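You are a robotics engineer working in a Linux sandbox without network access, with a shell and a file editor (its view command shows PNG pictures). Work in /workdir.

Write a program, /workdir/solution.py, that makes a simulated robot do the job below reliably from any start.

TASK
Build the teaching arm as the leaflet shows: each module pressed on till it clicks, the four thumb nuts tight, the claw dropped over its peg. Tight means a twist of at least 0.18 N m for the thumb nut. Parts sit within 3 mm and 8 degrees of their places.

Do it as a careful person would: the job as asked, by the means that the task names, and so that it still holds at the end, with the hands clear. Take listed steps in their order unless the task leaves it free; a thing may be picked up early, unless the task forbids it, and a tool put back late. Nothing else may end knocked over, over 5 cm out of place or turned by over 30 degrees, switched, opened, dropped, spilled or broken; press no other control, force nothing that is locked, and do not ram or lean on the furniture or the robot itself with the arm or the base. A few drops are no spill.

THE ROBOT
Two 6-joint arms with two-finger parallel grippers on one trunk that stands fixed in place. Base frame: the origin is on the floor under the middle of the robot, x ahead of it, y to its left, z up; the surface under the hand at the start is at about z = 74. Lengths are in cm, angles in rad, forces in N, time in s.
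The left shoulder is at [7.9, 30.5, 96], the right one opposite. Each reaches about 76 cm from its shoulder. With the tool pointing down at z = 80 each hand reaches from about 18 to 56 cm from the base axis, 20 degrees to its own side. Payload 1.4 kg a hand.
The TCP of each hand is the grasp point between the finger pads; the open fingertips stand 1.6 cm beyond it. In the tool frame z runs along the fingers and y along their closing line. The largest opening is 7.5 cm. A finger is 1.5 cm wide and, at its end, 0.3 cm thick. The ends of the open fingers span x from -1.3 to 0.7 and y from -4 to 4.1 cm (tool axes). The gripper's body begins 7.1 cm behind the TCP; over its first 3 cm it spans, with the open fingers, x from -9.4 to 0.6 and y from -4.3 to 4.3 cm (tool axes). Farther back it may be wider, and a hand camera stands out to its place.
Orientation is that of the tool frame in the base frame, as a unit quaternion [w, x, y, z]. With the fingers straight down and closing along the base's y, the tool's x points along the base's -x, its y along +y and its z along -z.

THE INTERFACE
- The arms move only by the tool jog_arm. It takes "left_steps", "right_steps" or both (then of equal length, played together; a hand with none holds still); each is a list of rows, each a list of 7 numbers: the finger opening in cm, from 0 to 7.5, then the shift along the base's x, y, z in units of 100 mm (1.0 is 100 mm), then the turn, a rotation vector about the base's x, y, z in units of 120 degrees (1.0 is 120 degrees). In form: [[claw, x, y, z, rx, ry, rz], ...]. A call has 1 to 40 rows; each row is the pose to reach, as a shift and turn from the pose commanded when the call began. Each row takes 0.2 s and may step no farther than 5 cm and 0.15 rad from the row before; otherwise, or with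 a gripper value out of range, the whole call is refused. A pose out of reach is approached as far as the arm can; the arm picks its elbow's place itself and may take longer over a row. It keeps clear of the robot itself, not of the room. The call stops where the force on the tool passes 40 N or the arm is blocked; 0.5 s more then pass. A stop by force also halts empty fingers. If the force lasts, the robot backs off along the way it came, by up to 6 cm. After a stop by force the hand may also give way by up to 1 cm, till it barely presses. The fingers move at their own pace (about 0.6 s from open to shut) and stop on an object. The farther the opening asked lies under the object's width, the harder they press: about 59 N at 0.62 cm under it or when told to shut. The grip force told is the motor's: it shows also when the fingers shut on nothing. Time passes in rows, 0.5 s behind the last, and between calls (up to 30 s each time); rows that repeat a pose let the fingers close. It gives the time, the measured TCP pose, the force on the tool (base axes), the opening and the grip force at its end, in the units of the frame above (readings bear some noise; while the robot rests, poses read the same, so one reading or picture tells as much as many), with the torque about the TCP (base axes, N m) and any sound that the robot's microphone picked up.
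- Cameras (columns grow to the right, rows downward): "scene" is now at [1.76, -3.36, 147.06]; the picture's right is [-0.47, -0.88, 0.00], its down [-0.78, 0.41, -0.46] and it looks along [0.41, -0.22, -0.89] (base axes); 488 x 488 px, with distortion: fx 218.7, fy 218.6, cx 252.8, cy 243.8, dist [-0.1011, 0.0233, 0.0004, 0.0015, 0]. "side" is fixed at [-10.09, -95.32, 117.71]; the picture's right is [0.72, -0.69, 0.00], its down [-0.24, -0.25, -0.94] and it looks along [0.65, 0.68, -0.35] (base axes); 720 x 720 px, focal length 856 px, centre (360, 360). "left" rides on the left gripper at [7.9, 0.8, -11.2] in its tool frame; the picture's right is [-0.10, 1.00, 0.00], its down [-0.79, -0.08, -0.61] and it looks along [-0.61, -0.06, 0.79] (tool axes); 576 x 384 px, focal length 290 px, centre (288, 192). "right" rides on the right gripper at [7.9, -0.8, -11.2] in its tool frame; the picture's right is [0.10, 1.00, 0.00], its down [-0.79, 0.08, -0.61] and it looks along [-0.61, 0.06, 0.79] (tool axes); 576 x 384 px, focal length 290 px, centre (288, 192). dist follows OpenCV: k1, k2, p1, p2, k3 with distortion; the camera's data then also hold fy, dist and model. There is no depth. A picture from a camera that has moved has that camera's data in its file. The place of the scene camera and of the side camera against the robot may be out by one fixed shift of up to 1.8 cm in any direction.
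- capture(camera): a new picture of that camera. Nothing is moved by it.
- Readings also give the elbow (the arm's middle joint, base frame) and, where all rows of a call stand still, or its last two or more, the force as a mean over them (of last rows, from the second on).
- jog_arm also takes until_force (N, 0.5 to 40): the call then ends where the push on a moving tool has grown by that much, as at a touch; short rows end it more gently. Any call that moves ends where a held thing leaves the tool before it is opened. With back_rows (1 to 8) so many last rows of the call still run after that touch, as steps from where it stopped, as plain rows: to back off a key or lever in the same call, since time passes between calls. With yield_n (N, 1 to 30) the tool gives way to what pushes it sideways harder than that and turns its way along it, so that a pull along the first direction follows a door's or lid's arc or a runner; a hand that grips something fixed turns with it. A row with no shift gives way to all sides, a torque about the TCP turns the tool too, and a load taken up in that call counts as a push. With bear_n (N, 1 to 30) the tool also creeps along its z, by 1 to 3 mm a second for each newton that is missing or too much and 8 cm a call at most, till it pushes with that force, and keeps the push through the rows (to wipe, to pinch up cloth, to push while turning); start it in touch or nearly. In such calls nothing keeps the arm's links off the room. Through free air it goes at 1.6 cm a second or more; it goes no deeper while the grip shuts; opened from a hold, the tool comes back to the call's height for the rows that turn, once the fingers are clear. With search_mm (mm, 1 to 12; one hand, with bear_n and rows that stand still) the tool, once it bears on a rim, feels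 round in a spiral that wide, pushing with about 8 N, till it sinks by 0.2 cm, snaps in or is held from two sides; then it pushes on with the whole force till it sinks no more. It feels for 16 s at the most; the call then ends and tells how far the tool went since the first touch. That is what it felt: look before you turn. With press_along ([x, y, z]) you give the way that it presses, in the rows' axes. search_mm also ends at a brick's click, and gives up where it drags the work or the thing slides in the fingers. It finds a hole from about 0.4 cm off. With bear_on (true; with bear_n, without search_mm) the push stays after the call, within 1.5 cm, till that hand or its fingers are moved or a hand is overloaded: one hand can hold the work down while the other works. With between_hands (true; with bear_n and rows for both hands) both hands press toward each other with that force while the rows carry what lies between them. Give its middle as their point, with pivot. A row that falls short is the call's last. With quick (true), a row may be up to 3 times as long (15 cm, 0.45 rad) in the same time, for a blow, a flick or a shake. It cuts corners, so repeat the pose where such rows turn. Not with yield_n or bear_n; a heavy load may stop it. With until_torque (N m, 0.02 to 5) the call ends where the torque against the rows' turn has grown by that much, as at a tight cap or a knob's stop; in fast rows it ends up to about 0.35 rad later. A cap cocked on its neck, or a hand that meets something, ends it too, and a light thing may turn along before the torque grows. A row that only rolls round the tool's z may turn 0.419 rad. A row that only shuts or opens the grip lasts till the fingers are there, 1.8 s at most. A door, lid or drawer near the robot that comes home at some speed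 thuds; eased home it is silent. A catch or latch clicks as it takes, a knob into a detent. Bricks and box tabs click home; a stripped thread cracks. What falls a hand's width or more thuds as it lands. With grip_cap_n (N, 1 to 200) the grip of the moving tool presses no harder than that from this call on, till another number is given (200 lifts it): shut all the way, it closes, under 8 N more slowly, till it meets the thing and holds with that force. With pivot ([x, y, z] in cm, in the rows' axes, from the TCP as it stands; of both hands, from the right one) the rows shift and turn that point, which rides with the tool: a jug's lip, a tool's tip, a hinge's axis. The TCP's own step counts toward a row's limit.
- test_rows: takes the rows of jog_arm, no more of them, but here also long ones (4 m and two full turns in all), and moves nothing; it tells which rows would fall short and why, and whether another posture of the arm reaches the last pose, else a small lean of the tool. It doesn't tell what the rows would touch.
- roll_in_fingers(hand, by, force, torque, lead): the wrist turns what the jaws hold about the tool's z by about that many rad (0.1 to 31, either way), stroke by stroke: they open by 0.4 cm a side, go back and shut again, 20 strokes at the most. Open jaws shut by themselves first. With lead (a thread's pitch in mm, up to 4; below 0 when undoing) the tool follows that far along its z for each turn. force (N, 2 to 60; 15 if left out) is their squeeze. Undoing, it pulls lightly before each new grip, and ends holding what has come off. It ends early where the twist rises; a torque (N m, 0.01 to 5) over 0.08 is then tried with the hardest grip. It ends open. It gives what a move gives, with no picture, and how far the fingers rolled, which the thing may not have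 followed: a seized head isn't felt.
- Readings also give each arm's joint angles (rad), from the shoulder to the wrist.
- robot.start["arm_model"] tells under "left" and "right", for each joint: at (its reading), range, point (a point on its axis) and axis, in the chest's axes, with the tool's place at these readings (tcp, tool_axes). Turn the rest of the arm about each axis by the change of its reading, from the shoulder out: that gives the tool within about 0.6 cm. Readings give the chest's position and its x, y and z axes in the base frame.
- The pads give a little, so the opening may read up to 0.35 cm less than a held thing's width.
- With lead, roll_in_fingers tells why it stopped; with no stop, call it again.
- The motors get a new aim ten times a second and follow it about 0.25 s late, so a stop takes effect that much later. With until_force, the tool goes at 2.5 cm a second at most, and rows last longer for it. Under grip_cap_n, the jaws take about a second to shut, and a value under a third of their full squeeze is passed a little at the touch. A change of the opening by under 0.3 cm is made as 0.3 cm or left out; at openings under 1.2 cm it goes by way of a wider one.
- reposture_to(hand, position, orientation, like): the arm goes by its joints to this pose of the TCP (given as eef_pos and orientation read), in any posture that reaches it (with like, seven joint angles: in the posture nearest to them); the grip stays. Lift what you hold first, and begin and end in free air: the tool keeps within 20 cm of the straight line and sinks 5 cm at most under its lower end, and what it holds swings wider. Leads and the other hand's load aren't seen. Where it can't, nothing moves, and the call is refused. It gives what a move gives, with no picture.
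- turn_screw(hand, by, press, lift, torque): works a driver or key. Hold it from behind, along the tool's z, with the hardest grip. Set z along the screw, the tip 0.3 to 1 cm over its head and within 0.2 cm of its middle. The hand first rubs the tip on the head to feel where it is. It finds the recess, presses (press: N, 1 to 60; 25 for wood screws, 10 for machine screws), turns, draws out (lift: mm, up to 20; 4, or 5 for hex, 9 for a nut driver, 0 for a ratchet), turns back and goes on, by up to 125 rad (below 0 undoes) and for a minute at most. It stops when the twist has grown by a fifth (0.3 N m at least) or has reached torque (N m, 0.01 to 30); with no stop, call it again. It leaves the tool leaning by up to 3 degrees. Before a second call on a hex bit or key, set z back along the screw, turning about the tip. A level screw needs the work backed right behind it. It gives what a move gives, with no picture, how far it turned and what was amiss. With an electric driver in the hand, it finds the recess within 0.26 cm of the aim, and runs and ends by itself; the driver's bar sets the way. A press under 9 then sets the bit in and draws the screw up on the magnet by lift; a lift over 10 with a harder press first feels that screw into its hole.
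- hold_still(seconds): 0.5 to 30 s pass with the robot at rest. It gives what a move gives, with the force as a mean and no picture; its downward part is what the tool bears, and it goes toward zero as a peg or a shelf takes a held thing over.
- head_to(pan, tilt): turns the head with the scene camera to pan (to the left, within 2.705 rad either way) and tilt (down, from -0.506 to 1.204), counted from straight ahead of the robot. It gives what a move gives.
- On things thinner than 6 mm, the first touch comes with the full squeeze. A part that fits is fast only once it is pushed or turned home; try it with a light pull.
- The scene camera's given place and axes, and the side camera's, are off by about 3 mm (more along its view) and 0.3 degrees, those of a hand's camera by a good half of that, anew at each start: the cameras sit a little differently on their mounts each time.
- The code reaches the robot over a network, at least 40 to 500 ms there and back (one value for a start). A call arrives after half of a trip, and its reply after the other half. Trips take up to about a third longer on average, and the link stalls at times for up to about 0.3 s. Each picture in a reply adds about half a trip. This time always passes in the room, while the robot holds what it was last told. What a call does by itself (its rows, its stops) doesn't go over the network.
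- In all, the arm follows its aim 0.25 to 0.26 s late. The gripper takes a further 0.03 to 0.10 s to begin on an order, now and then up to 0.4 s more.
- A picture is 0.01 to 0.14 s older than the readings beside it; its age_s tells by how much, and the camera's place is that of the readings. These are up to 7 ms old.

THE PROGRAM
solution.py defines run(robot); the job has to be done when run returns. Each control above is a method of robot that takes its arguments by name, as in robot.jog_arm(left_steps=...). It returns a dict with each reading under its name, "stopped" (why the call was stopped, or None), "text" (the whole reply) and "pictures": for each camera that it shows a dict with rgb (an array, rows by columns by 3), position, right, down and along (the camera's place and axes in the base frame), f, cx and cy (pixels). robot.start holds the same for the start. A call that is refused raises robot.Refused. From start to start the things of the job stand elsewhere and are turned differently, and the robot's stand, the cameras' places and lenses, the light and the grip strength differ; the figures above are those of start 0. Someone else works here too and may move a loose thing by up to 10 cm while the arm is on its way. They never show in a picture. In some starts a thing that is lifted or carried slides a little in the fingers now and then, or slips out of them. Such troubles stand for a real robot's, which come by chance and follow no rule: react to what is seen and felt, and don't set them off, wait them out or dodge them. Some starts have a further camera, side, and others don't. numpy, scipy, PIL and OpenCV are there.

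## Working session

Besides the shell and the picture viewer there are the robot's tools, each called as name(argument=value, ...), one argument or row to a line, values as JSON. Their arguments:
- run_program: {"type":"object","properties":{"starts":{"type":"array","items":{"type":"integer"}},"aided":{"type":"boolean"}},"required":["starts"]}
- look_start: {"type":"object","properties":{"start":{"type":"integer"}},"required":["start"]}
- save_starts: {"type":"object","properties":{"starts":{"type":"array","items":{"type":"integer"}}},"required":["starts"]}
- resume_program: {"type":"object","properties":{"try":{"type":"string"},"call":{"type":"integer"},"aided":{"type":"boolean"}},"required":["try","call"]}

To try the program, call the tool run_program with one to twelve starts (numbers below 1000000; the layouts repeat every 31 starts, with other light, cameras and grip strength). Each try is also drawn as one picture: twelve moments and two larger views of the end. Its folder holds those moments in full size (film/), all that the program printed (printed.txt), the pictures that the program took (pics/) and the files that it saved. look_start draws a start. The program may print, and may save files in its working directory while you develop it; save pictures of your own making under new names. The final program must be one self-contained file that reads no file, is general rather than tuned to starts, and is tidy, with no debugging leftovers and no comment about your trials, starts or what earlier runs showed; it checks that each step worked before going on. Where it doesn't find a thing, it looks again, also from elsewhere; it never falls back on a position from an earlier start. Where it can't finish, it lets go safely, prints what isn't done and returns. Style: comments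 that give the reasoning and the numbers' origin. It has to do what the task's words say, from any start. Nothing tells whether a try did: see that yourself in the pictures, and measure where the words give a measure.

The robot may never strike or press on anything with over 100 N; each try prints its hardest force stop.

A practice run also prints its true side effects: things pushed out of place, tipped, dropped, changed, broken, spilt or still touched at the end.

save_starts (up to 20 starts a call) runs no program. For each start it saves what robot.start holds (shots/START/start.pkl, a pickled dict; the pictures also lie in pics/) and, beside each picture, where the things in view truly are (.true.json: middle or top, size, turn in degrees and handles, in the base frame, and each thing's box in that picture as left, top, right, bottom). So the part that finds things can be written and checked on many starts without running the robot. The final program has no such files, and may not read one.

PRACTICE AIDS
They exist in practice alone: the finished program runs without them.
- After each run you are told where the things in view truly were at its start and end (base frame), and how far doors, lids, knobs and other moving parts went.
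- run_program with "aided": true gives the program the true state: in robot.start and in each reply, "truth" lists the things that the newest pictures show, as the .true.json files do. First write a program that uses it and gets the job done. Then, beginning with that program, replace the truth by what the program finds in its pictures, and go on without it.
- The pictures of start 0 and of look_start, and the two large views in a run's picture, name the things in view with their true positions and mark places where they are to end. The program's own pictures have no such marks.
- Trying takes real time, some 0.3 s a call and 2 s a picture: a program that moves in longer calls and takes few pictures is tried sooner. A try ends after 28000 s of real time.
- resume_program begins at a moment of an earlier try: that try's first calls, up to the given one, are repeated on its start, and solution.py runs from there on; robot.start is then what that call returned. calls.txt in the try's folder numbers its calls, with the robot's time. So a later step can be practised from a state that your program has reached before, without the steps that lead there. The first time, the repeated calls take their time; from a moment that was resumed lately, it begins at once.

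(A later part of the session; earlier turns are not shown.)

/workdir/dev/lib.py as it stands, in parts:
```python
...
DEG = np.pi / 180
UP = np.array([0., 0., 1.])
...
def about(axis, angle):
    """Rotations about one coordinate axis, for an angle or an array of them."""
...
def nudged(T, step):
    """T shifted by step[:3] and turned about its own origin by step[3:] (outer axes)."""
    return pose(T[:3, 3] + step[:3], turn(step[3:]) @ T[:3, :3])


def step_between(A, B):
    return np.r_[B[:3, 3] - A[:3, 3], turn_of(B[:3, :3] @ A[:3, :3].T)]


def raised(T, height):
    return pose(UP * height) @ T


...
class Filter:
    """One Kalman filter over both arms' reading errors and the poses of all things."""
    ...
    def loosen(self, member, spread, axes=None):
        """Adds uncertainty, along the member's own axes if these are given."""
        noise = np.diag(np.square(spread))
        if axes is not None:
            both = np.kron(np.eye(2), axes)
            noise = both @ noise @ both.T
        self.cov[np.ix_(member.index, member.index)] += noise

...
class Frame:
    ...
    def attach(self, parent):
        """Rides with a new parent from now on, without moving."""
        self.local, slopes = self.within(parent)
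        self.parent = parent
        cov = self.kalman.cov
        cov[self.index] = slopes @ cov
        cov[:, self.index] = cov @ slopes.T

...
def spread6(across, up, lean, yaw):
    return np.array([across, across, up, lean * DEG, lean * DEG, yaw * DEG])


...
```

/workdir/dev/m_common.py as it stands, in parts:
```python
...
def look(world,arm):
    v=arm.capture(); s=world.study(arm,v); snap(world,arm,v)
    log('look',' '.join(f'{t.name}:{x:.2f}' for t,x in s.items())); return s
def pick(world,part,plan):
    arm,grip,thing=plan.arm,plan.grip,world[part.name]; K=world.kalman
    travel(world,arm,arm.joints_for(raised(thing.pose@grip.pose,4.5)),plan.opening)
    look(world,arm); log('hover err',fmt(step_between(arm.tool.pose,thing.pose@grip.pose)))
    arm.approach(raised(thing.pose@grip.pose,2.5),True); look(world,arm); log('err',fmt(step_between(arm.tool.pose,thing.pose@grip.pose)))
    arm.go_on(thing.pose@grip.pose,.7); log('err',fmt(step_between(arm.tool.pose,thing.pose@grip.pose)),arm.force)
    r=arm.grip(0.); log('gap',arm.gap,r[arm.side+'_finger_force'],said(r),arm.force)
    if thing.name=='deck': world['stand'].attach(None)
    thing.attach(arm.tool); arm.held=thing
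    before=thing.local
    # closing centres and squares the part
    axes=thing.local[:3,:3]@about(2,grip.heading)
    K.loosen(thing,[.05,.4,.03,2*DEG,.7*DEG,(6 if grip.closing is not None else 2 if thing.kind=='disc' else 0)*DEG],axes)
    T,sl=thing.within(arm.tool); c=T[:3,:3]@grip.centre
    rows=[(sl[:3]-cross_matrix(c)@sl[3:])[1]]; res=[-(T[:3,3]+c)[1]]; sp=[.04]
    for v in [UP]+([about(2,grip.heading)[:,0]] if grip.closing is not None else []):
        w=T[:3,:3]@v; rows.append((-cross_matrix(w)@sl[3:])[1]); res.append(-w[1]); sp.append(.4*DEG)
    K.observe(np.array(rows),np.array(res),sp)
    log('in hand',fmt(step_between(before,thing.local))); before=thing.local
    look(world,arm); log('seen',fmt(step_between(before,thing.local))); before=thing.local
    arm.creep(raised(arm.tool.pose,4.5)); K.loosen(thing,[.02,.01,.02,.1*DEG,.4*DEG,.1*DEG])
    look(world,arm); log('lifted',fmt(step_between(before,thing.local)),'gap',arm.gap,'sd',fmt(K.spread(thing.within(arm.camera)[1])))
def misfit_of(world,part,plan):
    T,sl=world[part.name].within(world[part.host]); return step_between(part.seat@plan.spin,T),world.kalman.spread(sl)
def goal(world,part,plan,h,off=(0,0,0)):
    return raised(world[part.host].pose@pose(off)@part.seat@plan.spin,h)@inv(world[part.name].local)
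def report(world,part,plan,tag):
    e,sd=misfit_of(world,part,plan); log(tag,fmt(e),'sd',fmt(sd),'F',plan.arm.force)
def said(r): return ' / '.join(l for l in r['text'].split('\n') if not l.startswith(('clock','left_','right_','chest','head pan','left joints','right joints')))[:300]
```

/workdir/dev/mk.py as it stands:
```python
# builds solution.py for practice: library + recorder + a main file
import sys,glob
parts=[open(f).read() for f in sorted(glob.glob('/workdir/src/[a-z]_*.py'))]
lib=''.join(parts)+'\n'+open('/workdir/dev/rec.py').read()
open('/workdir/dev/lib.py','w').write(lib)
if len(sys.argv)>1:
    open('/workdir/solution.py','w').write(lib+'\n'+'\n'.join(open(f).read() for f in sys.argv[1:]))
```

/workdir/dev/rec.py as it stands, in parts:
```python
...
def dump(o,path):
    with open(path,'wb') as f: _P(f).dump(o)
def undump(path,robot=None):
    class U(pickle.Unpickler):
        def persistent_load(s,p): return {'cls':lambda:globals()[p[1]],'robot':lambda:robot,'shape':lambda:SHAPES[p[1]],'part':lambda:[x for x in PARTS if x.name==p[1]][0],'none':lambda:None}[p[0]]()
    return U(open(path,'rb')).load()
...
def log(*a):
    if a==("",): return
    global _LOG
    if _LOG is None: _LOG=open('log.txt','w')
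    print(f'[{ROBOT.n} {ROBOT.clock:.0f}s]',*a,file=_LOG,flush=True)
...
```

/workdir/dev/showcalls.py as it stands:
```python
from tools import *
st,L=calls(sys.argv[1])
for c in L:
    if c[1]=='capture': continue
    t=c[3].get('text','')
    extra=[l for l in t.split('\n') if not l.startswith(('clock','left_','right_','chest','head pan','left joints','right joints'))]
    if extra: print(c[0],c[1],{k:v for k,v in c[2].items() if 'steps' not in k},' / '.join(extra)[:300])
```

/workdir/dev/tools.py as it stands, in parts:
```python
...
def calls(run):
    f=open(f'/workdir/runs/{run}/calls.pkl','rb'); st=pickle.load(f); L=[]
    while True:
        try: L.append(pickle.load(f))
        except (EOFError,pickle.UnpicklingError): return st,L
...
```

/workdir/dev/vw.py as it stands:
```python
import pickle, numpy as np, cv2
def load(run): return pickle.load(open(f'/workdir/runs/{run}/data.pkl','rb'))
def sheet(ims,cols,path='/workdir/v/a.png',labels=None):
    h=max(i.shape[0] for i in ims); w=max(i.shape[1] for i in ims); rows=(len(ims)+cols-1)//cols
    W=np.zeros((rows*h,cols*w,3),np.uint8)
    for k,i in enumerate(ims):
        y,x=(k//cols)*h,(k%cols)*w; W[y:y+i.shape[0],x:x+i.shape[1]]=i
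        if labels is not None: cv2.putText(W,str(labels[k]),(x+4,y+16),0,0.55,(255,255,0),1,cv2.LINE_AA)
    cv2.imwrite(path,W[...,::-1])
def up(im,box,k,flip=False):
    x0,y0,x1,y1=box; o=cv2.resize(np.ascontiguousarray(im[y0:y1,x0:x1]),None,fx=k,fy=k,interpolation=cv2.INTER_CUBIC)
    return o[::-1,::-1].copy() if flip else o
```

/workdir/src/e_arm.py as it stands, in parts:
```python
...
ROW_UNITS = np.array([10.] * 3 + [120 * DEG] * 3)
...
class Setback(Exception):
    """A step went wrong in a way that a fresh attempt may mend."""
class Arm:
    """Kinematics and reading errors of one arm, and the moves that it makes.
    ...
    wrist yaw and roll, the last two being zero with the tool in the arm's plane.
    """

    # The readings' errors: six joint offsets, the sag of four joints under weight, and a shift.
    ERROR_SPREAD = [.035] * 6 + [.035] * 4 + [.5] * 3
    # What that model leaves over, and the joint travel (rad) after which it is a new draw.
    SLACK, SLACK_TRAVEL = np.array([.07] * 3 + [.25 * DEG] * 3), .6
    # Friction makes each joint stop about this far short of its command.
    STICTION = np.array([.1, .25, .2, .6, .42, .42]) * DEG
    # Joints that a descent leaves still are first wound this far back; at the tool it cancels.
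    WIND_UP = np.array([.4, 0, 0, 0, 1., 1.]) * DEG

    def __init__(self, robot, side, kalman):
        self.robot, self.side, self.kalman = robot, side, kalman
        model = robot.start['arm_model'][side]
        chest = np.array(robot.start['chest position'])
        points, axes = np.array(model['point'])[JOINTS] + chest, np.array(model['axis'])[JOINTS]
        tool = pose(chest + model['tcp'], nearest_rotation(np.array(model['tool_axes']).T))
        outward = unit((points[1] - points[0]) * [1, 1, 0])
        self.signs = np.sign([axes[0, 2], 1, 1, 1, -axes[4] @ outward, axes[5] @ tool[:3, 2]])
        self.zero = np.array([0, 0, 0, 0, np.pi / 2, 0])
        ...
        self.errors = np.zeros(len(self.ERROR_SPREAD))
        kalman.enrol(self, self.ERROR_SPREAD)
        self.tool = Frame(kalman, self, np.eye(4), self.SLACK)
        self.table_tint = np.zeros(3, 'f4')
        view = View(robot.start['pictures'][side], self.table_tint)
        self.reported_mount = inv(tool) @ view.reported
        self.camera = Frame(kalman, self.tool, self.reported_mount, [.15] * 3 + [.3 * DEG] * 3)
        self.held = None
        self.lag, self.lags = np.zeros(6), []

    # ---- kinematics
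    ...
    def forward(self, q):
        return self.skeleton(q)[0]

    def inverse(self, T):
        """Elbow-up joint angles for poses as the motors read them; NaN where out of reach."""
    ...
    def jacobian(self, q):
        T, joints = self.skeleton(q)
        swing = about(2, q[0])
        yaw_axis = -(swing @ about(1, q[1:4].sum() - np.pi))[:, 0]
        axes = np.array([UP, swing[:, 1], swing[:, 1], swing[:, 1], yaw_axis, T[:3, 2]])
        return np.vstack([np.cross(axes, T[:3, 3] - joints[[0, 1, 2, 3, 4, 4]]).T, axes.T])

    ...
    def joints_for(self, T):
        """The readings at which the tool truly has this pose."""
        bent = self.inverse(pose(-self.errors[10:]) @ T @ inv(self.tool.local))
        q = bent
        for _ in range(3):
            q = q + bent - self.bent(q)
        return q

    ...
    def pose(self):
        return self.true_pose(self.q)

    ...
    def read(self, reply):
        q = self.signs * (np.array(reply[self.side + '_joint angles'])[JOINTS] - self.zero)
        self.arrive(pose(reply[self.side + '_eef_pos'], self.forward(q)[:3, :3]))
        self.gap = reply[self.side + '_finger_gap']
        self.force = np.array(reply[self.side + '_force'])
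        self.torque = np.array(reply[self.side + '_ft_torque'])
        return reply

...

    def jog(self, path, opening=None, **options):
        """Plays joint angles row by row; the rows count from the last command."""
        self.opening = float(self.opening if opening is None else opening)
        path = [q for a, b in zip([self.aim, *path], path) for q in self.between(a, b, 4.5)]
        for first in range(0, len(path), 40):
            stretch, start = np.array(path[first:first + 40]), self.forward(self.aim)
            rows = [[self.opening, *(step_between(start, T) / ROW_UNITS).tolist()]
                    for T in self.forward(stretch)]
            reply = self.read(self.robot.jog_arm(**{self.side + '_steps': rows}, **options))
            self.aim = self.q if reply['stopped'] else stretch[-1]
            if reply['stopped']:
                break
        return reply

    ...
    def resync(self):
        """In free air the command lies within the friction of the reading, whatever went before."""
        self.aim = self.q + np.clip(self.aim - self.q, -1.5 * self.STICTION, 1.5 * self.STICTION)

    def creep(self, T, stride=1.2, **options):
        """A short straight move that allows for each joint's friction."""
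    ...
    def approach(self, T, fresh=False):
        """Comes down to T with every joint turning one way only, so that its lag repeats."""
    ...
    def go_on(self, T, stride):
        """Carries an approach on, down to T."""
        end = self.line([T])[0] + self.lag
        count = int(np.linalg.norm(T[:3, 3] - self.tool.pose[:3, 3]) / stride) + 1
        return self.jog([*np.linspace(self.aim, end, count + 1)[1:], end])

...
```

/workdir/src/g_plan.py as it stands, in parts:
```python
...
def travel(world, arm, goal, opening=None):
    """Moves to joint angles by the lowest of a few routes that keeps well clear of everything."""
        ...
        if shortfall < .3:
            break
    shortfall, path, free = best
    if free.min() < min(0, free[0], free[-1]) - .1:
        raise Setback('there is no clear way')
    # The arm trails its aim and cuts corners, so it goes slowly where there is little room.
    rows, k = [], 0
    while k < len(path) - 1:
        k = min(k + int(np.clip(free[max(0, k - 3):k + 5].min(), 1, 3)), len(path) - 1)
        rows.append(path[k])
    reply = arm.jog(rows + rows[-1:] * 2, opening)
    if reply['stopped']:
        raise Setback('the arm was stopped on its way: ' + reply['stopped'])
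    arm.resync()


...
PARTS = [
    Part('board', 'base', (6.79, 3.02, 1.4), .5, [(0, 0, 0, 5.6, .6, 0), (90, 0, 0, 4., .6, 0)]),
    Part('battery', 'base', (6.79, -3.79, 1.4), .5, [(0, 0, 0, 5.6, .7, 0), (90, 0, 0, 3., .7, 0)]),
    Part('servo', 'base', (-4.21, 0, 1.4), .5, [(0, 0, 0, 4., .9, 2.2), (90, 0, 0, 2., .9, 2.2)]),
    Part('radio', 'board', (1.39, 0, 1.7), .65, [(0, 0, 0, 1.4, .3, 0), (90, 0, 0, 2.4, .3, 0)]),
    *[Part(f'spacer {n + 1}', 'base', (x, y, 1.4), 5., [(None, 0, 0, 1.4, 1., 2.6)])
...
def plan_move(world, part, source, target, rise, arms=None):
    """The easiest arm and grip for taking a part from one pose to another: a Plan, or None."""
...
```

View /workdir/runs/014_start14/film.png

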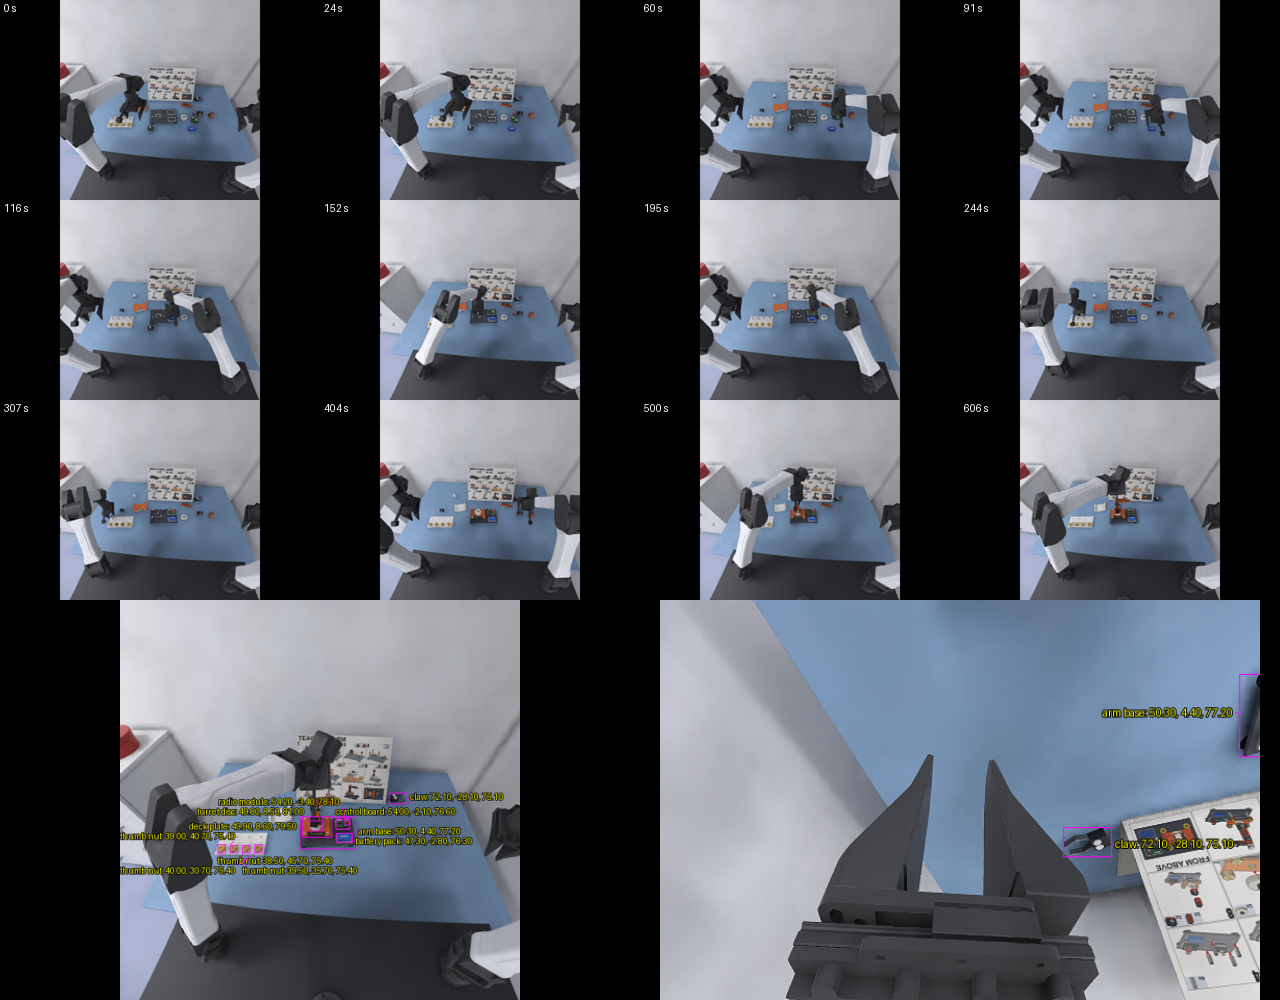

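```bash
cd /workdir/dev; python - <<'EOF'
from tools import *
import collections
for run in ('014_start14','014_start5','014_start3','014_start7'):
    st,L=calls(run); C=collections.Counter(k for c in L for k in c[3] if not k.startswith(('left','right')))
    print(run,dict(C), {k:(sum(c[1]==k for c in L),round(sum(c[4] for c in L if c[1]==k))) for k in('jog_arm','capture')})
st,L=calls('014_start14'); print(L[54][3]['text'])
EOF
python showcalls.py 014_start14 | head; grep -i -n "click\|sound" ../runs/014_start14/*.txt | head; sed -n '/===== battery/,/===== servo/p' ../runs/014_start14/log.txt | grep -v look | tail -16 | cut -c1-120
```

```text
014_start14 {'stopped': 454, 'text': 454, 'clock': 293, 'chest position': 293, 'chest axes': 293, 'head pan, tilt': 293, 'pictures': 454, 'taken': 161, 'heard': 8} {'jog_arm': (293, 1192), 'capture': (161, 200)}
014_start5 {'stopped': 384, 'text': 384, 'clock': 239, 'chest position': 239, 'chest axes': 239, 'head pan, tilt': 239, 'pictures': 384, 'taken': 145, 'heard': 3} {'jog_arm': (239, 1009), 'capture': (145, 200)}
014_start3 {'stopped': 305, 'text': 305, 'clock': 185, 'chest position': 185, 'chest axes': 185, 'head pan, tilt': 185, 'pictures': 305, 'taken': 120, 'heard': 3} {'jog_arm': (185, 825), 'capture': (120, 187)}
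014_start7 {'stopped': 291, 'text': 291, 'clock': 178, 'chest position': 178, 'chest axes': 178, 'head pan, tilt': 178, 'pictures': 291, 'taken': 113, 'heard': 3} {'jog_arm': (178, 723), 'capture': (113, 150)}
clock: 82.6
left_eef_pos: [29.9, 41.91, 99.01]
left_orientation: [0.04, -0.175, 0.984, 0.011]
left_force: [0.9, 0.4, 0.9]
left_ft_torque: [-0.03, 0.06, 0.07]
left_finger_gap: 7.5
left_finger_force: 0.0
left_joint angles: [-0.447, 0.07, 0.0, 1.7, 1.288, 1.569, -0.096]
left_elbow: [9.5, 31.7, 122.3]
right_eef_pos: [53.58, -1.48, 77.62]
right_orientation: [0.191, -0.065, 0.979, 0.001]
right_force: [-7.2, -4.2, 21.1]
right_ft_torque: [0.04, 0.14, -0.05]
right_finger_gap: 5.48
right_finger_force: 51.2
right_joint angles: [0.562, 1.175, 0.0, 0.819, 0.805, 1.749, 0.4]
right_elbow: [28.31, -15.91, 106.19]
right joints allow a turn about the tool's z of: [1.571, -2.443]
chest position: [-0.04, 0.01, 95.98]
chest axes: [[1.0, 0.0, 0.0005], [0.0, 1.0, 0.0], [-0.0005, 0.0, 1.0]]
head pan, tilt: [0.079, 0.85]
53 jog_arm {} heard: snap
110 jog_arm {} heard: snap
140 jog_arm {} heard: snap
291 jog_arm {} heard: snap
320 jog_arm {} heard: snap
378 jog_arm {} heard: snap
379 jog_arm {} heard: snap
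452 jog_arm {} heard: thud
[73 105s] first (-0.25 0.21 1.30|0.2 0.1 0.1) sd (0.02 0.03 0.03|0.4 0.3 0.3) F [-1.7 -1.4  1.6]
[75 107s]  try 0 (-0.04 0.01 0.21|0.2 0.1 0.0) sd (0.02 0.03 0.03|0.4 0.3 0.3) F [ 0.6 -0.4  1.2]
[75 107s] ENTERED 0
[76 108s] down (-0.03 0.00 0.15|0.4 0.3 -0.2) sd (0.08 0.08 0.08|0.5 0.4 0.4) F [-1.2  0.4  1.7]
[77 109s] press 0.40 (-0.00 -0.02 0.01|0.2 0.3 -0.2) sd (0.08 0.08 0.08|0.5 0.4 0.4) F [-2.3 -1.6  7.6]
[78 110s] press 0.60 (-0.01 -0.04 -0.02|0.2 0.2 -0.2) sd (0.08 0.08 0.08|0.5 0.4 0.4) F [ 1.5  1.6 10.3]
[79 111s] press 0.80 (-0.01 -0.04 -0.06|0.1 0.2 -0.2) sd (0.08 0.08 0.08|0.5 0.4 0.4) F [ 3.3  2.7 13.3]
[80 112s] press 1.00 (-0.01 -0.07 -0.13|0.2 0.3 -0.2) sd (0.08 0.08 0.08|0.5 0.4 0.4) F [ 2.1  2.2 16.1]
[81 113s] press 1.20 (0.02 -0.06 -0.17|0.1 0.2 -0.2) sd (0.08 0.08 0.08|0.5 0.4 0.4) F [-4.4 -2.4 16.1]
[82 114s] press 1.40 (0.03 -0.06 -0.16|0.2 0.2 -0.2) sd (0.08 0.08 0.08|0.5 0.4 0.4) F [ 0.7  2.1 19.3]
[83 115s] press 1.60 (0.04 -0.07 -0.21|0.2 0.3 -0.2) sd (0.08 0.08 0.08|0.5 0.4 0.4) F [ 1.   1.6 22.7]
[84 116s] press 1.80 (0.06 -0.12 -0.31|0.1 0.2 -0.2) sd (0.08 0.08 0.08|0.5 0.4 0.4) F [-1.1  1.6 24.6]
[85 117s] eased (-0.01 -0.01 0.07|0.2 0.2 -0.0) sd (0.08 0.08 0.08|0.5 0.4 0.4) F [-3.4 -1.3  4.1]
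[86 117s] pressed seen (-0.03 0.02 0.08|0.4 0.0 0.1) sd (0.02 0.03 0.03|0.6 0.4 0.4) F [-3.4 -1.3  4.1]
[89 120s] released (-0.04 -0.03 0.16|0.1 0.1 -0.1) sd (0.03 0.05 0.06|0.8 0.8 0.7) F [ 0.2  0.2 -2.3]
[89 120s] ===== servo left 90.0 10.0 6.4 5.4
```

```bash
cd /workdir/dev; for s in 14 5 3 7; do grep -E "=====|heard|press [0-9]" ../runs/014_start$s/log.txt | awk '/=====/{printf "\n%s: ",$4} /press/{f=$NF; sub(/\]/,"",f); printf "%d ",f} /heard/{printf "<%s> ",$4}' | grep -v "spacer\|deck"; done; sed -n '/===== elbow/,$p' ../runs/014_start14/log.txt | grep -v "press [0-9]" | cut -c1-170 | tail -62
```

```text
board: 7 9 12 16 16 17 <snap> 20 21 
battery: 7 10 13 16 16 19 22 24 
servo: 6 9 12 16 <snap> 17 18 22 24 
radio: 5 7 <snap> 8 11 13 17 18 20 
disc: 7 12 14 15 16 18 21 22 <snap> 
shoulder: 9 12 13 14 17 18 20 21 <snap> 
upper: 5 7 6 10 10 14 0 16 
elbow: 4 6 8 0 10 0 14 <snap> 14 <snap> 
forearm: 4 8 9 9 8 8 9 10 
head: 2 6 7 10 10 13 14 15 <thud> 
: 

board: 7 8 11 0 15 0 20 21 
battery: 9 11 13 0 18 20 23 26 
servo: 8 11 10 14 13 16 16 21 
radio: 0 10 0 <snap> 0 13 12 16 0 
disc: 13 13 0 18 21 22 25 27 
shoulder: 13 10 15 18 20 22 24 25 
upper: 4 4 1 5 6 7 0 4 <thud> 

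board: 9 11 13 14 17 <snap> 18 20 23 
battery: 10 11 0 16 19 23 24 29 
servo: 10 9 13 13 <snap> 16 17 21 23 
radio: 0 8 10 8 <snap> 11 13 16 18 
disc: 

board: 8 0 15 16 18 <snap> 20 23 27 
battery: 8 11 14 19 20 25 29 28 
servo: 8 10 10 14 15 17 18 <snap> 21 
radio: 10 9 <snap> 13 16 19 23 27 30 
disc: 
[398 540s] look forearm:0.77 upper:0.60 elbow:0.81 head:0.78
[398 540s] first (0.03 0.18 1.97|1.0 0.3 0.1) sd (0.04 0.10 0.05|0.8 0.6 0.8) F [5.  7.5 2. ]
[400 542s] look forearm:0.74 upper:0.73 elbow:0.74 head:0.83
[400 542s]  try 0 (-0.00 0.22 1.23|0.6 0.5 0.3) sd (0.03 0.09 0.05|0.8 0.5 0.8) F [2.1 2.3 1.9]
[402 543s] look forearm:0.77 upper:0.76 elbow:0.76 head:0.82
[402 543s]  try 1 (0.04 0.14 0.91|0.3 0.3 0.3) sd (0.03 0.09 0.05|0.8 0.5 0.7) F [-3.5 -4.4 -2.5]
[404 545s] look forearm:0.77 upper:0.78 elbow:0.76 head:0.82
[404 545s]  try 2 (0.02 0.18 0.95|0.3 0.5 0.3) sd (0.03 0.08 0.05|0.7 0.5 0.7) F [-0.4 -1.8 -0.2]
[406 546s] look forearm:0.71 upper:0.79 elbow:0.78 head:0.83
[406 546s]  try 3 (0.00 0.39 0.86|0.2 0.8 0.3) sd (0.03 0.08 0.05|0.7 0.4 0.6) F [4.2 5.4 4.9]
[406 546s]    slide [-0.46 -0.05 -0.01]
[408 548s] look forearm:0.73 upper:0.78 elbow:0.80 head:0.83
[408 548s]  try 4 (-0.01 0.24 0.93|-0.1 0.8 0.2) sd (0.03 0.08 0.04|0.7 0.4 0.6) F [6.  6.3 3.4]
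[408 548s]    slide [-0.5  -0.09 -0.06]
[410 551s] look forearm:0.73 upper:0.77 elbow:0.66 head:0.84
[410 551s]  try 5 (0.02 -0.26 0.59|0.1 0.7 0.3) sd (0.03 0.08 0.05|0.7 0.4 0.6) F [5.2 6.9 0.9]
[410 551s] ENTERED 5
[411 553s] down (-0.11 0.17 0.78|1.0 1.1 0.1) sd (0.08 0.10 0.08|0.7 0.5 0.7) F [-6.9 -7.9 -1.4]
[420 562s] eased (-0.14 0.75 0.96|2.1 0.6 0.1) sd (0.08 0.10 0.08|0.7 0.5 0.7) F [-5.8 -6.7 -3.1]
[421 562s] look forearm:0.46 upper:0.78 elbow:0.80 head:0.79
[421 562s] pressed seen (-0.14 0.87 1.07|3.0 0.6 -0.1) sd (0.03 0.09 0.05|0.8 0.4 0.6) F [-5.8 -6.7 -3.1]
[424 565s] look forearm:0.38 elbow:0.04 head:0.79
[424 565s] released (-0.11 0.83 1.18|3.1 0.7 -0.1) sd (0.07 0.10 0.11|1.3 1.1 1.2) F [-5.4 -6.5 -3.1]
[424 565s] ===== head left 90.0 45.0 5.1 4.1
[427 575s] look head:0.85
[427 575s] hover err (-0.11 0.40 -4.93|0.0 0.5 1.1)
[429 578s] look head:0.86
[429 578s] err (-0.14 0.10 -2.56|0.0 0.5 0.4)
[430 580s] err (0.00 0.01 0.09|-0.0 0.3 0.1) [-5.9  0.3  2.6]
[431 581s] gap 2.6 50.9  [-10.5  -0.2   2.3]
[431 581s] in hand (0.00 -0.21 0.00|-0.0 -0.0 -0.5)
[432 581s] look head:0.83
[432 581s] seen (-0.09 0.01 -0.03|-0.0 0.1 0.0)
[434 583s] look head:0.66
[434 583s] lifted (-0.03 -0.00 0.01|-0.0 0.2 0.0) gap 2.6 sd (0.02 0.02 0.07|0.7 0.4 0.4)
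[436 588s] look forearm:0.41 elbow:0.05 head:0.82
[436 588s] hover (0.09 0.28 3.22|-0.1 0.1 -0.7) sd (0.14 0.17 0.15|1.4 1.1 1.2) F [ 5.6 -2.7  1.2]
[438 590s] look forearm:0.36 elbow:0.22 head:0.82
[438 590s] first (0.16 0.37 1.66|0.6 -0.2 -0.2) sd (0.12 0.16 0.15|1.3 1.1 1.2) F [-1.9  1.5 -0.3]
[440 593s] look forearm:0.36 elbow:0.40 head:0.62
[440 593s]  try 0 (-0.03 0.03 0.49|0.2 -0.0 0.1) sd (0.13 0.16 0.16|1.3 1.1 1.2) F [ 3.5 -2.7  1.9]
[440 593s] ENTERED 0
[441 594s] down (-0.13 0.06 0.17|0.2 -0.1 0.1) sd (0.11 0.14 0.15|1.3 1.1 1.2) F [ 2.2 -1.   1.4]
[450 603s] eased (0.04 0.36 0.44|1.4 -0.4 0.5) sd (0.11 0.15 0.15|1.3 1.1 1.2) F [-4.8  2.9 -1.7]
[451 603s] look forearm:0.44 elbow:0.38 head:0.71
[451 603s] pressed seen (0.03 0.35 0.33|0.9 -0.3 0.5) sd (0.14 0.17 0.17|1.5 1.2 1.3) F [-4.8  2.9 -1.7]
[452 605s] heard: thud
[454 606s] look forearm:0.42 elbow:0.00 head:0.30
[454 606s] released (0.11 0.29 0.42|0.8 -0.4 0.7) sd (0.15 0.17 0.19|1.8 1.5 1.6) F [-0.4  0.7 -3.4]
[454 606s] Traceback (most recent call last):
  File "solution.py", line 1387, in run
    try: fn(ROBOT)
         ~~^^^^^^^
  File "solution.py", line 1483, in run
    do(world,PARTS[:9]+PARTS[13:])
    ~~^^^^^^^^^^^^^^^^^^^^^^^^^^^^
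  File "solution.py", line 1476, in do
    log('=====',part.name,plan.arm.side,plan.grip.heading/DEG,plan.grip.tilt/DEG,plan.opening,plan.release)
                          ^^^^^^^^
AttributeError: 'NoneType' object has no attribute 'arm'

[454 606s] real 1461 cpu 63
```

```bash
cd /workdir/dev; cat > ovs.py <<'EOF'
import sys,cv2,numpy as np
from vw import sheet
# usage: ovs.py cols w h scale run:call ...   crop about the TCP in the (flipped, 2x) overlays
cols,w,h,k=int(sys.argv[1]),int(sys.argv[2]),int(sys.argv[3]),float(sys.argv[4]); ims=[];lab=[]; run=None
for a in sys.argv[5:]:
    if ':' in a: run,a=a.split(':')
    im=cv2.imread(f'/workdir/runs/{run}/ov/{a}.jpg')[...,::-1]; cy=min(430,768-h//2) if h<768 else 384
    ims.append(cv2.resize(im[max(0,cy-h//2):cy+h//2,576-w//2:576+w//2],None,fx=k,fy=k,interpolation=cv2.INTER_AREA)); lab.append(run[-7:]+':'+a)
sheet(ims,cols,labels=lab)
EOF
ls ../runs/014_start14/ov | sort -n | tr '\n' ' ' | tail -c 230; python ovs.py 3 460 600 .9 014_start14:350 381 384 398 410 421
```

```text
4.jpg 366.jpg 368.jpg 370.jpg 381.jpg 384.jpg 387.jpg 389.jpg 392.jpg 394.jpg 396.jpg 398.jpg 400.jpg 402.jpg 404.jpg 406.jpg 408.jpg 410.jpg 421.jpg 424.jpg 427.jpg 429.jpg 432.jpg 434.jpg 436.jpg 438.jpg 440.jpg 451.jpg 454.jpg [ WARN:0@0.013] global loadsave.cpp:275 findDecoder imread_('/workdir/runs/014_start14/ov/350.jpg'): can't open/read file: check file path/integrity
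Traceback (most recent call last):
  File "/workdir/dev/ovs.py", line 7, in <module>
    im=cv2.imread(f'/workdir/runs/{run}/ov/{a}.jpg')[...,::-1]; cy=min(430,768-h//2) if h<768 else 384
       ~~~~~~~~~~~~~~~~~~~~~~~~~~~~~~~~~~~~~~~~~~~~~^^^^^^^^^^
TypeError: 'NoneType' object is not subscriptable
```

View /workdir/v/a.png

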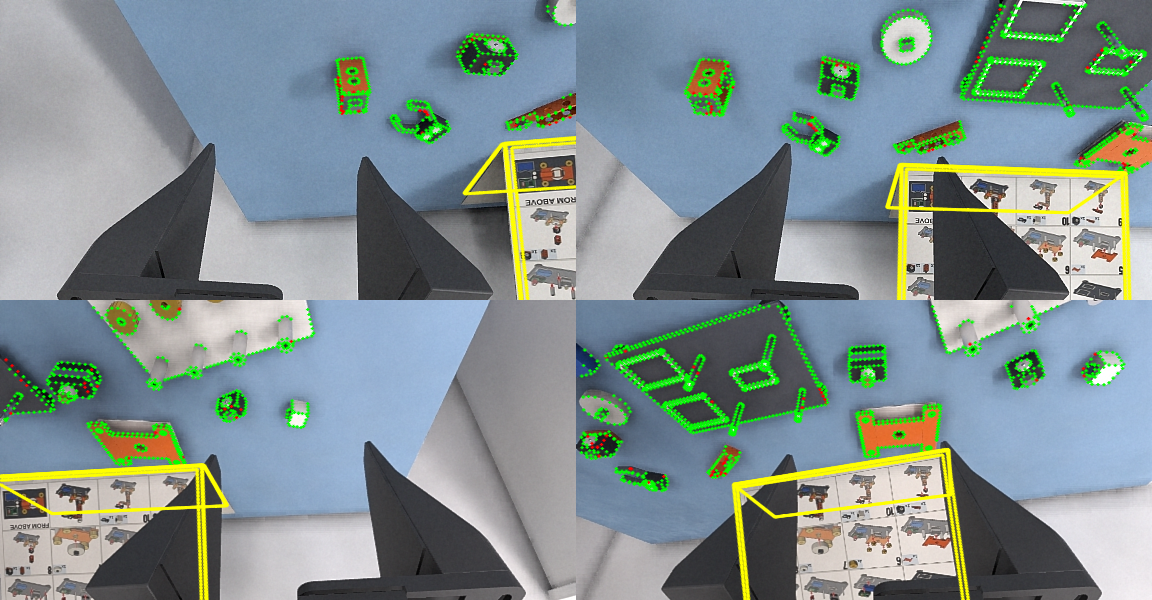

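```bash
cd /workdir/dev; python ovs.py 3 420 560 .9 014_start14:368 381 384 398 410 421
```

```text
(no output)
```

View /workdir/v/a.png

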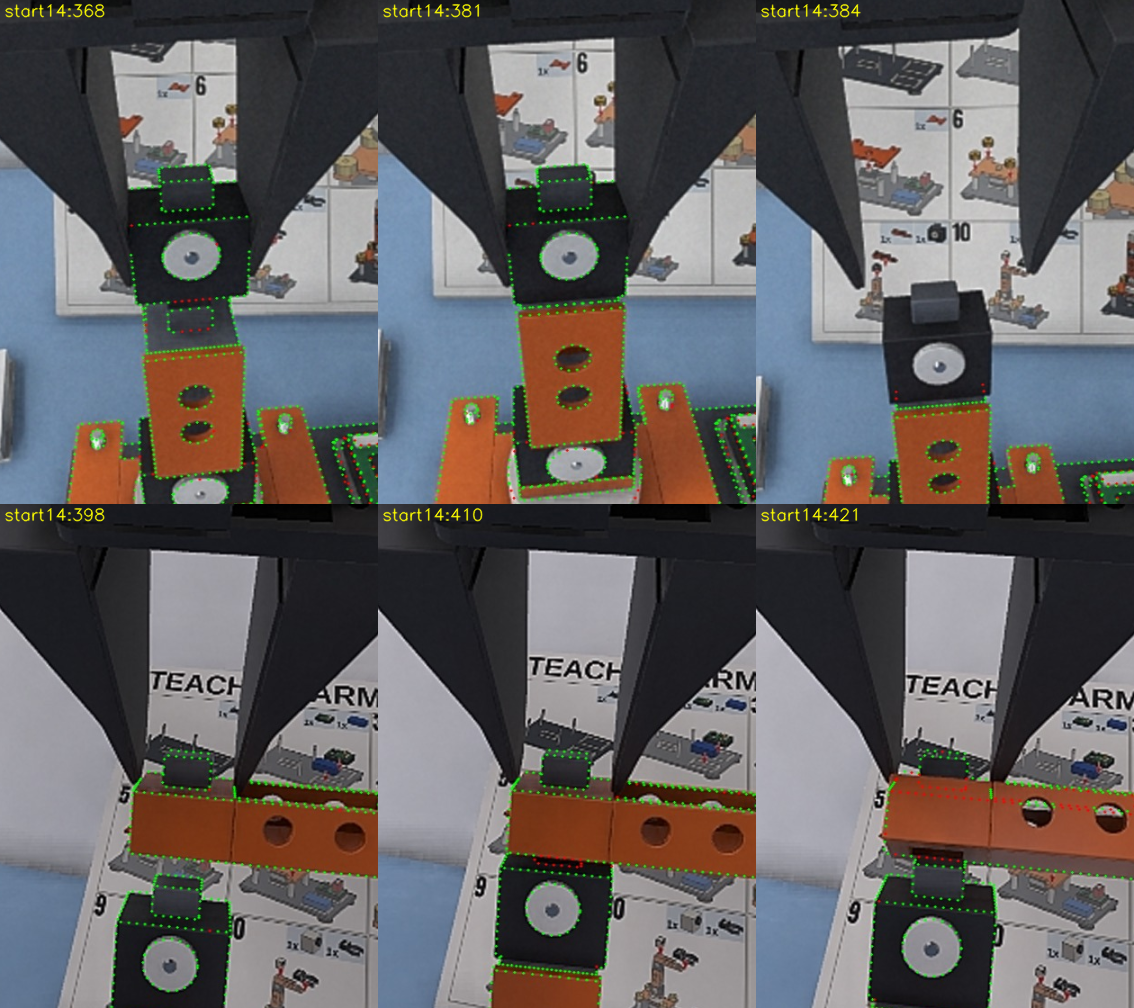

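```bash
cd /workdir/dev; cat > comp.py <<'EOF'
from tools import *
import re
X=[];Y=[];Z=[];info=[]
for run in ('014_start14','014_start5','014_start3','014_start7'):
    st,L=calls(run)
    class R: start=st
    K=Filter(); A={s:Arm(R,s,K) for s in('left','right')}; cmd={s:A[s].forward(A[s].q) for s in A}; rec={}
    for c in L:
        if c[1]!='jog_arm': continue
        for s,a in A.items():
            if s+'_steps' in c[2]:
                a.read(c[3]); cmd[s]=nudged(cmd[s],np.array(c[2][s+'_steps'])[-1,1:]*ROW_UNITS)
                rec[c[0]]=(a.inverse(cmd[s]),a.q.copy(),a.jacobian(a.q).T@np.r_[a.force/100,a.torque],a.force,cmd[s]-a.forward(a.q),a)
    ns=[int(m) for m in re.findall(r'\[(\d+) \d+s\] press 0.40',open(f'/workdir/runs/{run}/log.txt').read())]
    for n in ns:
        S=[rec[k] for k in range(n,n+8) if k in rec]
        for k,dst in ((0,Y),(1,Z),(2,X)):
            v=np.array([s[0]-s[1] if k==0 else s[k] for s in S]); dst.append(v-v.mean(0))
        F=np.array([s[3] for s in S]); q=S[0][1]; a=S[0][5]; T=a.forward(q); Rz=about(2,q[0])
        sl=lambda v: np.polyfit(np.arange(len(v))*.2,v,1)[0]
        print(run[4:],n,'rad %.0f z %.0f tilt %.0f'%(np.linalg.norm(T[:2,3]-a.foot[:2]),T[2,3],180-np.arccos(T[2,2])/DEG),'dF/cm',sl(F@Rz),'dM',sl(np.array([a.forward(s[1])[:3,3] for s in S])@Rz),'dlag',sl(np.array([s[0]-s[1] for s in S]))[1:4]/DEG,'dtau',sl(np.array([s[2] for s in S]))[1:4])
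X,Y,Z=map(np.vstack,(X,Y,Z))
for j in range(6): print(j,'kp',-(X[:,j]@X[:,j])/(X[:,j]@Y[:,j]),-(X[:,j]@Y[:,j])/(Y[:,j]@Y[:,j]),'corr',np.corrcoef(X[:,j],Y[:,j])[0,1])
EOF
python comp.py
```

```text
start14 48 rad 56 z 78 tilt 22 dF/cm [1.48 0.59 9.57] dM [-0.07 -0.06 -0.29] dlag [ 0.81  0.05 -0.84] dtau [-5.32 -3.14 -0.73]
start14 77 rad 50 z 78 tilt 13 dF/cm [ 0.12  1.07 11.85] dM [-0.07 -0.02 -0.21] dlag [ 0.87  0.17 -1.05] dtau [-5.45 -2.78  0.08]
start14 107 rad 49 z 78 tilt 10 dF/cm [ 1.86 -0.61 12.24] dM [-0.06  0.1  -0.29] dlag [ 0.75  0.26 -1.05] dtau [-5.87 -3.4  -0.33]
start14 139 rad 55 z 79 tilt 22 dF/cm [-1.34 -0.39 11.02] dM [-0.04  0.   -0.27] dlag [ 0.51  0.71 -1.3 ] dtau [-5.58 -2.8  -0.13]
start14 284 rad 58 z 82 tilt 32 dF/cm [-3.48  0.9   9.73] dM [-0.04 -0.   -0.31] dlag [ 0.66  0.29 -0.89] dtau [-4.81 -2.13  0.13]
start14 313 rad 58 z 84 tilt 37 dF/cm [-6.84  1.14  8.68] dM [-0.05  0.   -0.28] dlag [ 0.66  0.32 -0.86] dtau [-4.04 -1.14  0.75]
start14 342 rad 58 z 87 tilt 38 dF/cm [-4.25  0.71  8.17] dM [-0.03 -0.07 -0.26] dlag [ 0.74  0.07 -0.4 ] dtau [-4.16 -1.77  0.2 ]
start14 372 rad 48 z 93 tilt 21 dF/cm [-5.65 -0.43  7.52] dM [ 0.02  0.13 -0.36] dlag [ 0.57  0.4  -0.44] dtau [-3.26 -0.88  1.06]
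start14 412 rad 58 z 98 tilt 51 dF/cm [-0.85 -0.02  2.43] dM [ 0.43 -0.38 -0.28] dlag [-0.05  0.59  1.13] dtau [-1.36 -0.76 -0.13]
start14 442 rad 49 z 98 tilt 49 dF/cm [-4.71 -2.73  8.83] dM [ 0.11  0.15 -0.21] dlag [0.5  0.4  0.11] dtau [-4.1  -2.15 -0.13]
start5 44 rad 53 z 78 tilt 17 dF/cm [-4.04 -0.18 10.33] dM [-0.06  0.02 -0.25] dlag [ 0.78  0.21 -1.  ] dtau [-4.58 -1.66  0.68]
start5 75 rad 47 z 78 tilt 12 dF/cm [-1.26  0.06 12.14] dM [-0.09  0.04 -0.25] dlag [ 0.68  0.55 -1.47] dtau [-5.28 -2.49  0.23]
start5 116 rad 56 z 80 tilt 24 dF/cm [-6.87  0.07  8.15] dM [-0.    0.01 -0.21] dlag [ 0.79  0.25 -0.9 ] dtau [-3.22 -0.49  1.23]
start5 163 rad 53 z 80 tilt 17 dF/cm [-2.48  0.12  7.88] dM [-0.05  0.05 -0.43] dlag [ 0.84 -0.3  -0.38] dtau [-3.52 -1.38  0.46]
start5 312 rad 56 z 83 tilt 29 dF/cm [-4.59 -0.71 10.43] dM [-0.01  0.03 -0.26] dlag [ 0.39  0.97 -1.38] dtau [-4.99 -2.03  0.37]
start5 341 rad 56 z 86 tilt 27 dF/cm [-0.01  0.53 10.25] dM [ 0.07 -0.06 -0.25] dlag [ 0.5   0.66 -0.77] dtau [-5.4  -3.12 -0.56]
start5 374 rad 58 z 90 tilt 32 dF/cm [ 0.07 -1.38  1.71] dM [ 0.71 -0.67 -0.5 ] dlag [-0.01  0.39  1.43] dtau [-1.05 -0.67 -0.22]
start3 46 rad 50 z 78 tilt 11 dF/cm [-6.64 -0.59  9.13] dM [-0.08  0.04 -0.31] dlag [ 0.74  0.18 -0.98] dtau [-3.19 -0.24  1.61]
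start3 75 rad 44 z 78 tilt 11 dF/cm [-4.12 -0.28 13.48] dM [-0.01 -0.01 -0.22] dlag [ 0.6   0.88 -1.77] dtau [-5.   -1.63  0.91]
start3 107 rad 55 z 79 tilt 27 dF/cm [-7.24 -0.62 10.05] dM [-0.06  0.   -0.31] dlag [ 0.7   0.28 -1.07] dtau [-3.99 -0.74  1.18]
start3 141 rad 50 z 80 tilt 11 dF/cm [-1.93  0.28  7.61] dM [-0.04  0.05 -0.43] dlag [ 0.69 -0.01 -0.57] dtau [-3.31 -1.32  0.44]
start7 44 rad 47 z 78 tilt 11 dF/cm [ 0.69  0.05 12.29] dM [-0.09 -0.   -0.28] dlag [ 0.76  0.3  -1.2 ] dtau [-5.66 -3.11 -0.18]
start7 73 rad 41 z 78 tilt 11 dF/cm [-1.22 -0.54 15.76] dM [-0.11  0.04 -0.31] dlag [ 0.72  0.53 -1.59] dtau [-6.02 -2.94  0.25]
start7 107 rad 54 z 78 tilt 20 dF/cm [-3.81  0.37  9.17] dM [-0.06 -0.02 -0.27] dlag [ 0.54  0.65 -1.37] dtau [-3.88 -1.26  0.8 ]
start7 139 rad 46 z 79 tilt 30 dF/cm [-4.59  2.   15.46] dM [-0.06 -0.1  -0.38] dlag [ 0.77  0.38 -1.3 ] dtau [-5.97 -2.46  0.03]
0 kp 2296.924906447774 70.25634789935688 corr -0.1748917754737396
1 kp 463.50159679410535 345.9616411953468 corr -0.863949498771648
2 kp 900.2466150708094 77.4556942611857 corr -0.29332287087045483
3 kp 346.1523281511086 19.71185611284295 corr -0.23863279705377594
4 kp 65.55129606873744 9.009881110094067 corr -0.3707395245888335
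5 kp 388.02237907681854 6.768967956808716 corr -0.13207871714278652
```

```bash
cd /workdir/dev
python - <<'EOF'
p='/workdir/src/e_arm.py'; s=open(p).read()
old=s[s.index("    def jog(self"):]
new='''    def jog(self, path, openings=None, **options):
        """Plays joint angles row by row; the rows count from the last command."""
        openings = np.broadcast_to(self.opening if openings is None else openings, len(path))
        stride = 13. if options.get('quick') else 4.5
        rows = [(q, float(opening)) for a, b, opening in zip([self.aim, *path], path, openings)
                for q in self.between(a, b, stride)]
        for first in range(0, len(rows), 40):
            stretch, start = rows[first:first + 40], self.forward(self.aim)
            steps = [[opening, *(step_between(start, self.forward(q)) / ROW_UNITS).tolist()]
                     for q, opening in stretch]
            reply = self.read(self.robot.jog_arm(**{self.side + '_steps': steps}, **options))
            self.aim, self.opening = stretch[-1]
            if reply['stopped']:
                self.aim, self.offset = self.q, np.zeros(6)
                break
        return reply

    def between(self, start, end, stride):
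        """Joint angles from start (left out) to end, the tool making at most this stride."""
        poses = self.forward(np.linspace(start, end, 5))
        steps = np.array([step_between(a, b) for a, b in zip(poses, poses[1:])])
        count = 4 * max(np.linalg.norm(steps[:, :3], axis=1).max() / stride,
                        np.linalg.norm(steps[:, 3:], axis=1).max() / (.032 * stride))
        return list(np.linspace(start, end, max(1, int(np.ceil(count))) + 1)[1:])

    def line(self, T, stride, start=None):
        """Tool poses along a straight line to T."""
        start = self.tool.pose if start is None else start
        step = step_between(start, T)
        count = int(max(np.linalg.norm(step[:3]) / stride, np.linalg.norm(step[3:]) / .06)) + 1
        return [nudged(start, step * (k + 1) / count) for k in range(count)]

    def rows_for(self, poses):
        """Commands that lead the tool through the poses, allowing for each joint's friction."""
        path = self.joints_for(np.array(poses))
        if not np.isfinite(path).all():
            raise Setback('the arm cannot reach that far')
        rows = []
        for before, q in zip(np.vstack([self.q, path]), path):
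            self.drag = np.clip(self.drag + 4 * (q - before), -self.STICTION, self.STICTION)
            rows.append(q + self.drag + self.offset)
        return rows

    def give(self, force):
        """How far beyond its place each joint is to be sent for the tool to push with this force."""
        return self.jacobian(self.q)[:3].T @ force / 100 / self.STIFFNESS

    def steer(self, T, stride=1., opening=None, free=True, **options):
        """A straight move; where it ends free of any touch, it shows what the command is off by."""
        rows = self.rows_for(self.line(T, stride))
        reply = self.jog(rows + rows[-1:], opening, **options)
        if free and not reply['stopped']:
            self.offset = self.aim - self.q - self.drag
        return reply

    def grip(self, opening, **options):
        return self.jog([self.aim] * 2, opening, **options)
'''
s=s.replace(old,new)
old=s[s.index("    STICTION = np.array("):s.index("    def __init__(self, robot, side")]
s=s.replace(old,"""    STICTION = np.array([.1, .17, .17, .5, .33, .33]) * DEG
    # N m per rad between a joint's command and the link that it drives.
    STIFFNESS = np.array([300., 300., 300., 20., 20., 20.])

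""")
s=s.replace("        self.lag, self.lags = np.zeros(6), []\n","        self.drag, self.offset = np.zeros(6), np.zeros(6)\n")
open(p,'w').write(s)
p='/workdir/src/g_plan.py'; s=open(p).read()
s=s.replace("""    arm.resync()
""","""    # At rest in free air the command lies within a few millimetres of the reading.
    reading = arm.forward(arm.q)
    limit = spread6(.4, .4, 1.5, 1.5)
    lag = np.clip(step_between(reading, arm.forward(arm.aim)), -limit, limit)
    arm.aim = arm.inverse(nudged(reading, lag))
    arm.drag = np.clip(4 * (goal - path[max(0, len(path) - 5)]), -arm.STICTION, arm.STICTION)
    arm.offset = arm.aim - arm.q - arm.drag
""").replace("rows + rows[-1:] * 2, opening","rows + rows[-1:], opening")
s=s.replace("k = min(k + int(np.clip(free[max(0, k - 3):k + 5].min(), 1, 3)), len(path) - 1)","k = min(k + int(np.clip(free[max(0, k - 3):k + 5].min(), 1, 3.5)), len(path) - 1)")
open(p,'w').write(s)
p='m_common.py'; s=open(p).read()
s=s.replace("arm.approach(raised(thing.pose@grip.pose,2.5),True)","arm.steer(raised(thing.pose@grip.pose,2.2))").replace("arm.go_on(thing.pose@grip.pose,.7)","arm.steer(thing.pose@grip.pose,.8)").replace("arm.creep(raised(arm.tool.pose,4.5))","arm.steer(raised(arm.tool.pose,4.5),1.5)")
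open(p,'w').write(s)
EOF
cat > m_e4.py <<'EOF'
@guarded
def run(robot):
    world=undump('/workdir/runs/014_start14/w266.pkl',robot); K=world.kalman
    for a in world.arms: a.drag=np.zeros(6); a.offset=np.zeros(6)
    part=[p for p in PARTS if p.name=='nut 3'][0]; thing=world[part.name]; host=world['base']
    plan=plan_move(world,part,thing.pose,host.pose@part.seat,3.); arm=plan.arm
    log('=====',part.name,arm.side,plan.grip.heading/DEG,plan.grip.tilt/DEG,plan.opening,plan.release)
    pick(world,part,plan); G=lambda h: goal(world,part,plan,h); W=arm.gap
    travel(world,arm,arm.joints_for(G(3.))); look(world,arm); report(world,part,plan,'hover')
    for k in range(4):
        arm.steer(G(1.2),.6); look(world,arm); report(world,part,plan,'first')
        arm.steer(G(.2),.2,free=False); K.loosen(arm.tool,[.07,.07,.07,.2*DEG,.2*DEG,.2*DEG]); look(world,arm); report(world,part,plan,'try')
        e=misfit_of(world,part,plan)[0]
        if e[2]<.5 or np.hypot(*e[:2])<.05: break
    dump((world,part,plan),f'n{robot.n}.pkl')
    T0=arm.tool.pose; c=(host.pose@part.seat)[:3,3]
    def at(a,dz=0): return pose(c+UP*dz,yaw=a*DEG)@pose(-c)@T0
    def state(tag,r): log(tag,said(r),r['stopped'],'gap',arm.gap,r[arm.side+'_finger_force'],'F',arm.force,'tq',arm.torque,'lag',(arm.aim-arm.q)/DEG)
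    rows=arm.rows_for([at(a,-.15) for a in np.linspace(0,-60,9)[1:]]); state('first turn',arm.jog(rows,W-.2))
    K.loosen(arm.tool,[.07,.07,.07,.2*DEG,.2*DEG,.2*DEG]); look(world,arm); report(world,part,plan,'turned')
    thing.attach(host); arm.held=None; z0=misfit_of(world,part,plan)[0][2]; zs=z0; T0=raised(T0,z0-e[2])
    for k in range(22):
        rows=arm.rows_for([at(a,zs-z0) for a in [-60,*np.linspace(-60,60,16)[1:],60]]); r=arm.jog(rows,W+1.2)
        K.loosen(thing,spread6(.02,.1,1,0)); look(world,arm); report(world,part,plan,'stroke %d'%k); zs=misfit_of(world,part,plan)[0][2]
        rows=arm.rows_for([at(a,zs-z0) for a in [60,60,*np.linspace(60,-60,16)[1:]]]); r=arm.jog(rows,W-.12,until_torque=.15); state('   turn',r)
        if r['stopped']: break
    dump((world,part,plan,T0,c,W,zs-z0),f't{robot.n}.pkl')
EOF
python mk.py m_common.py m_e4.py
```

```text
(no output)
```

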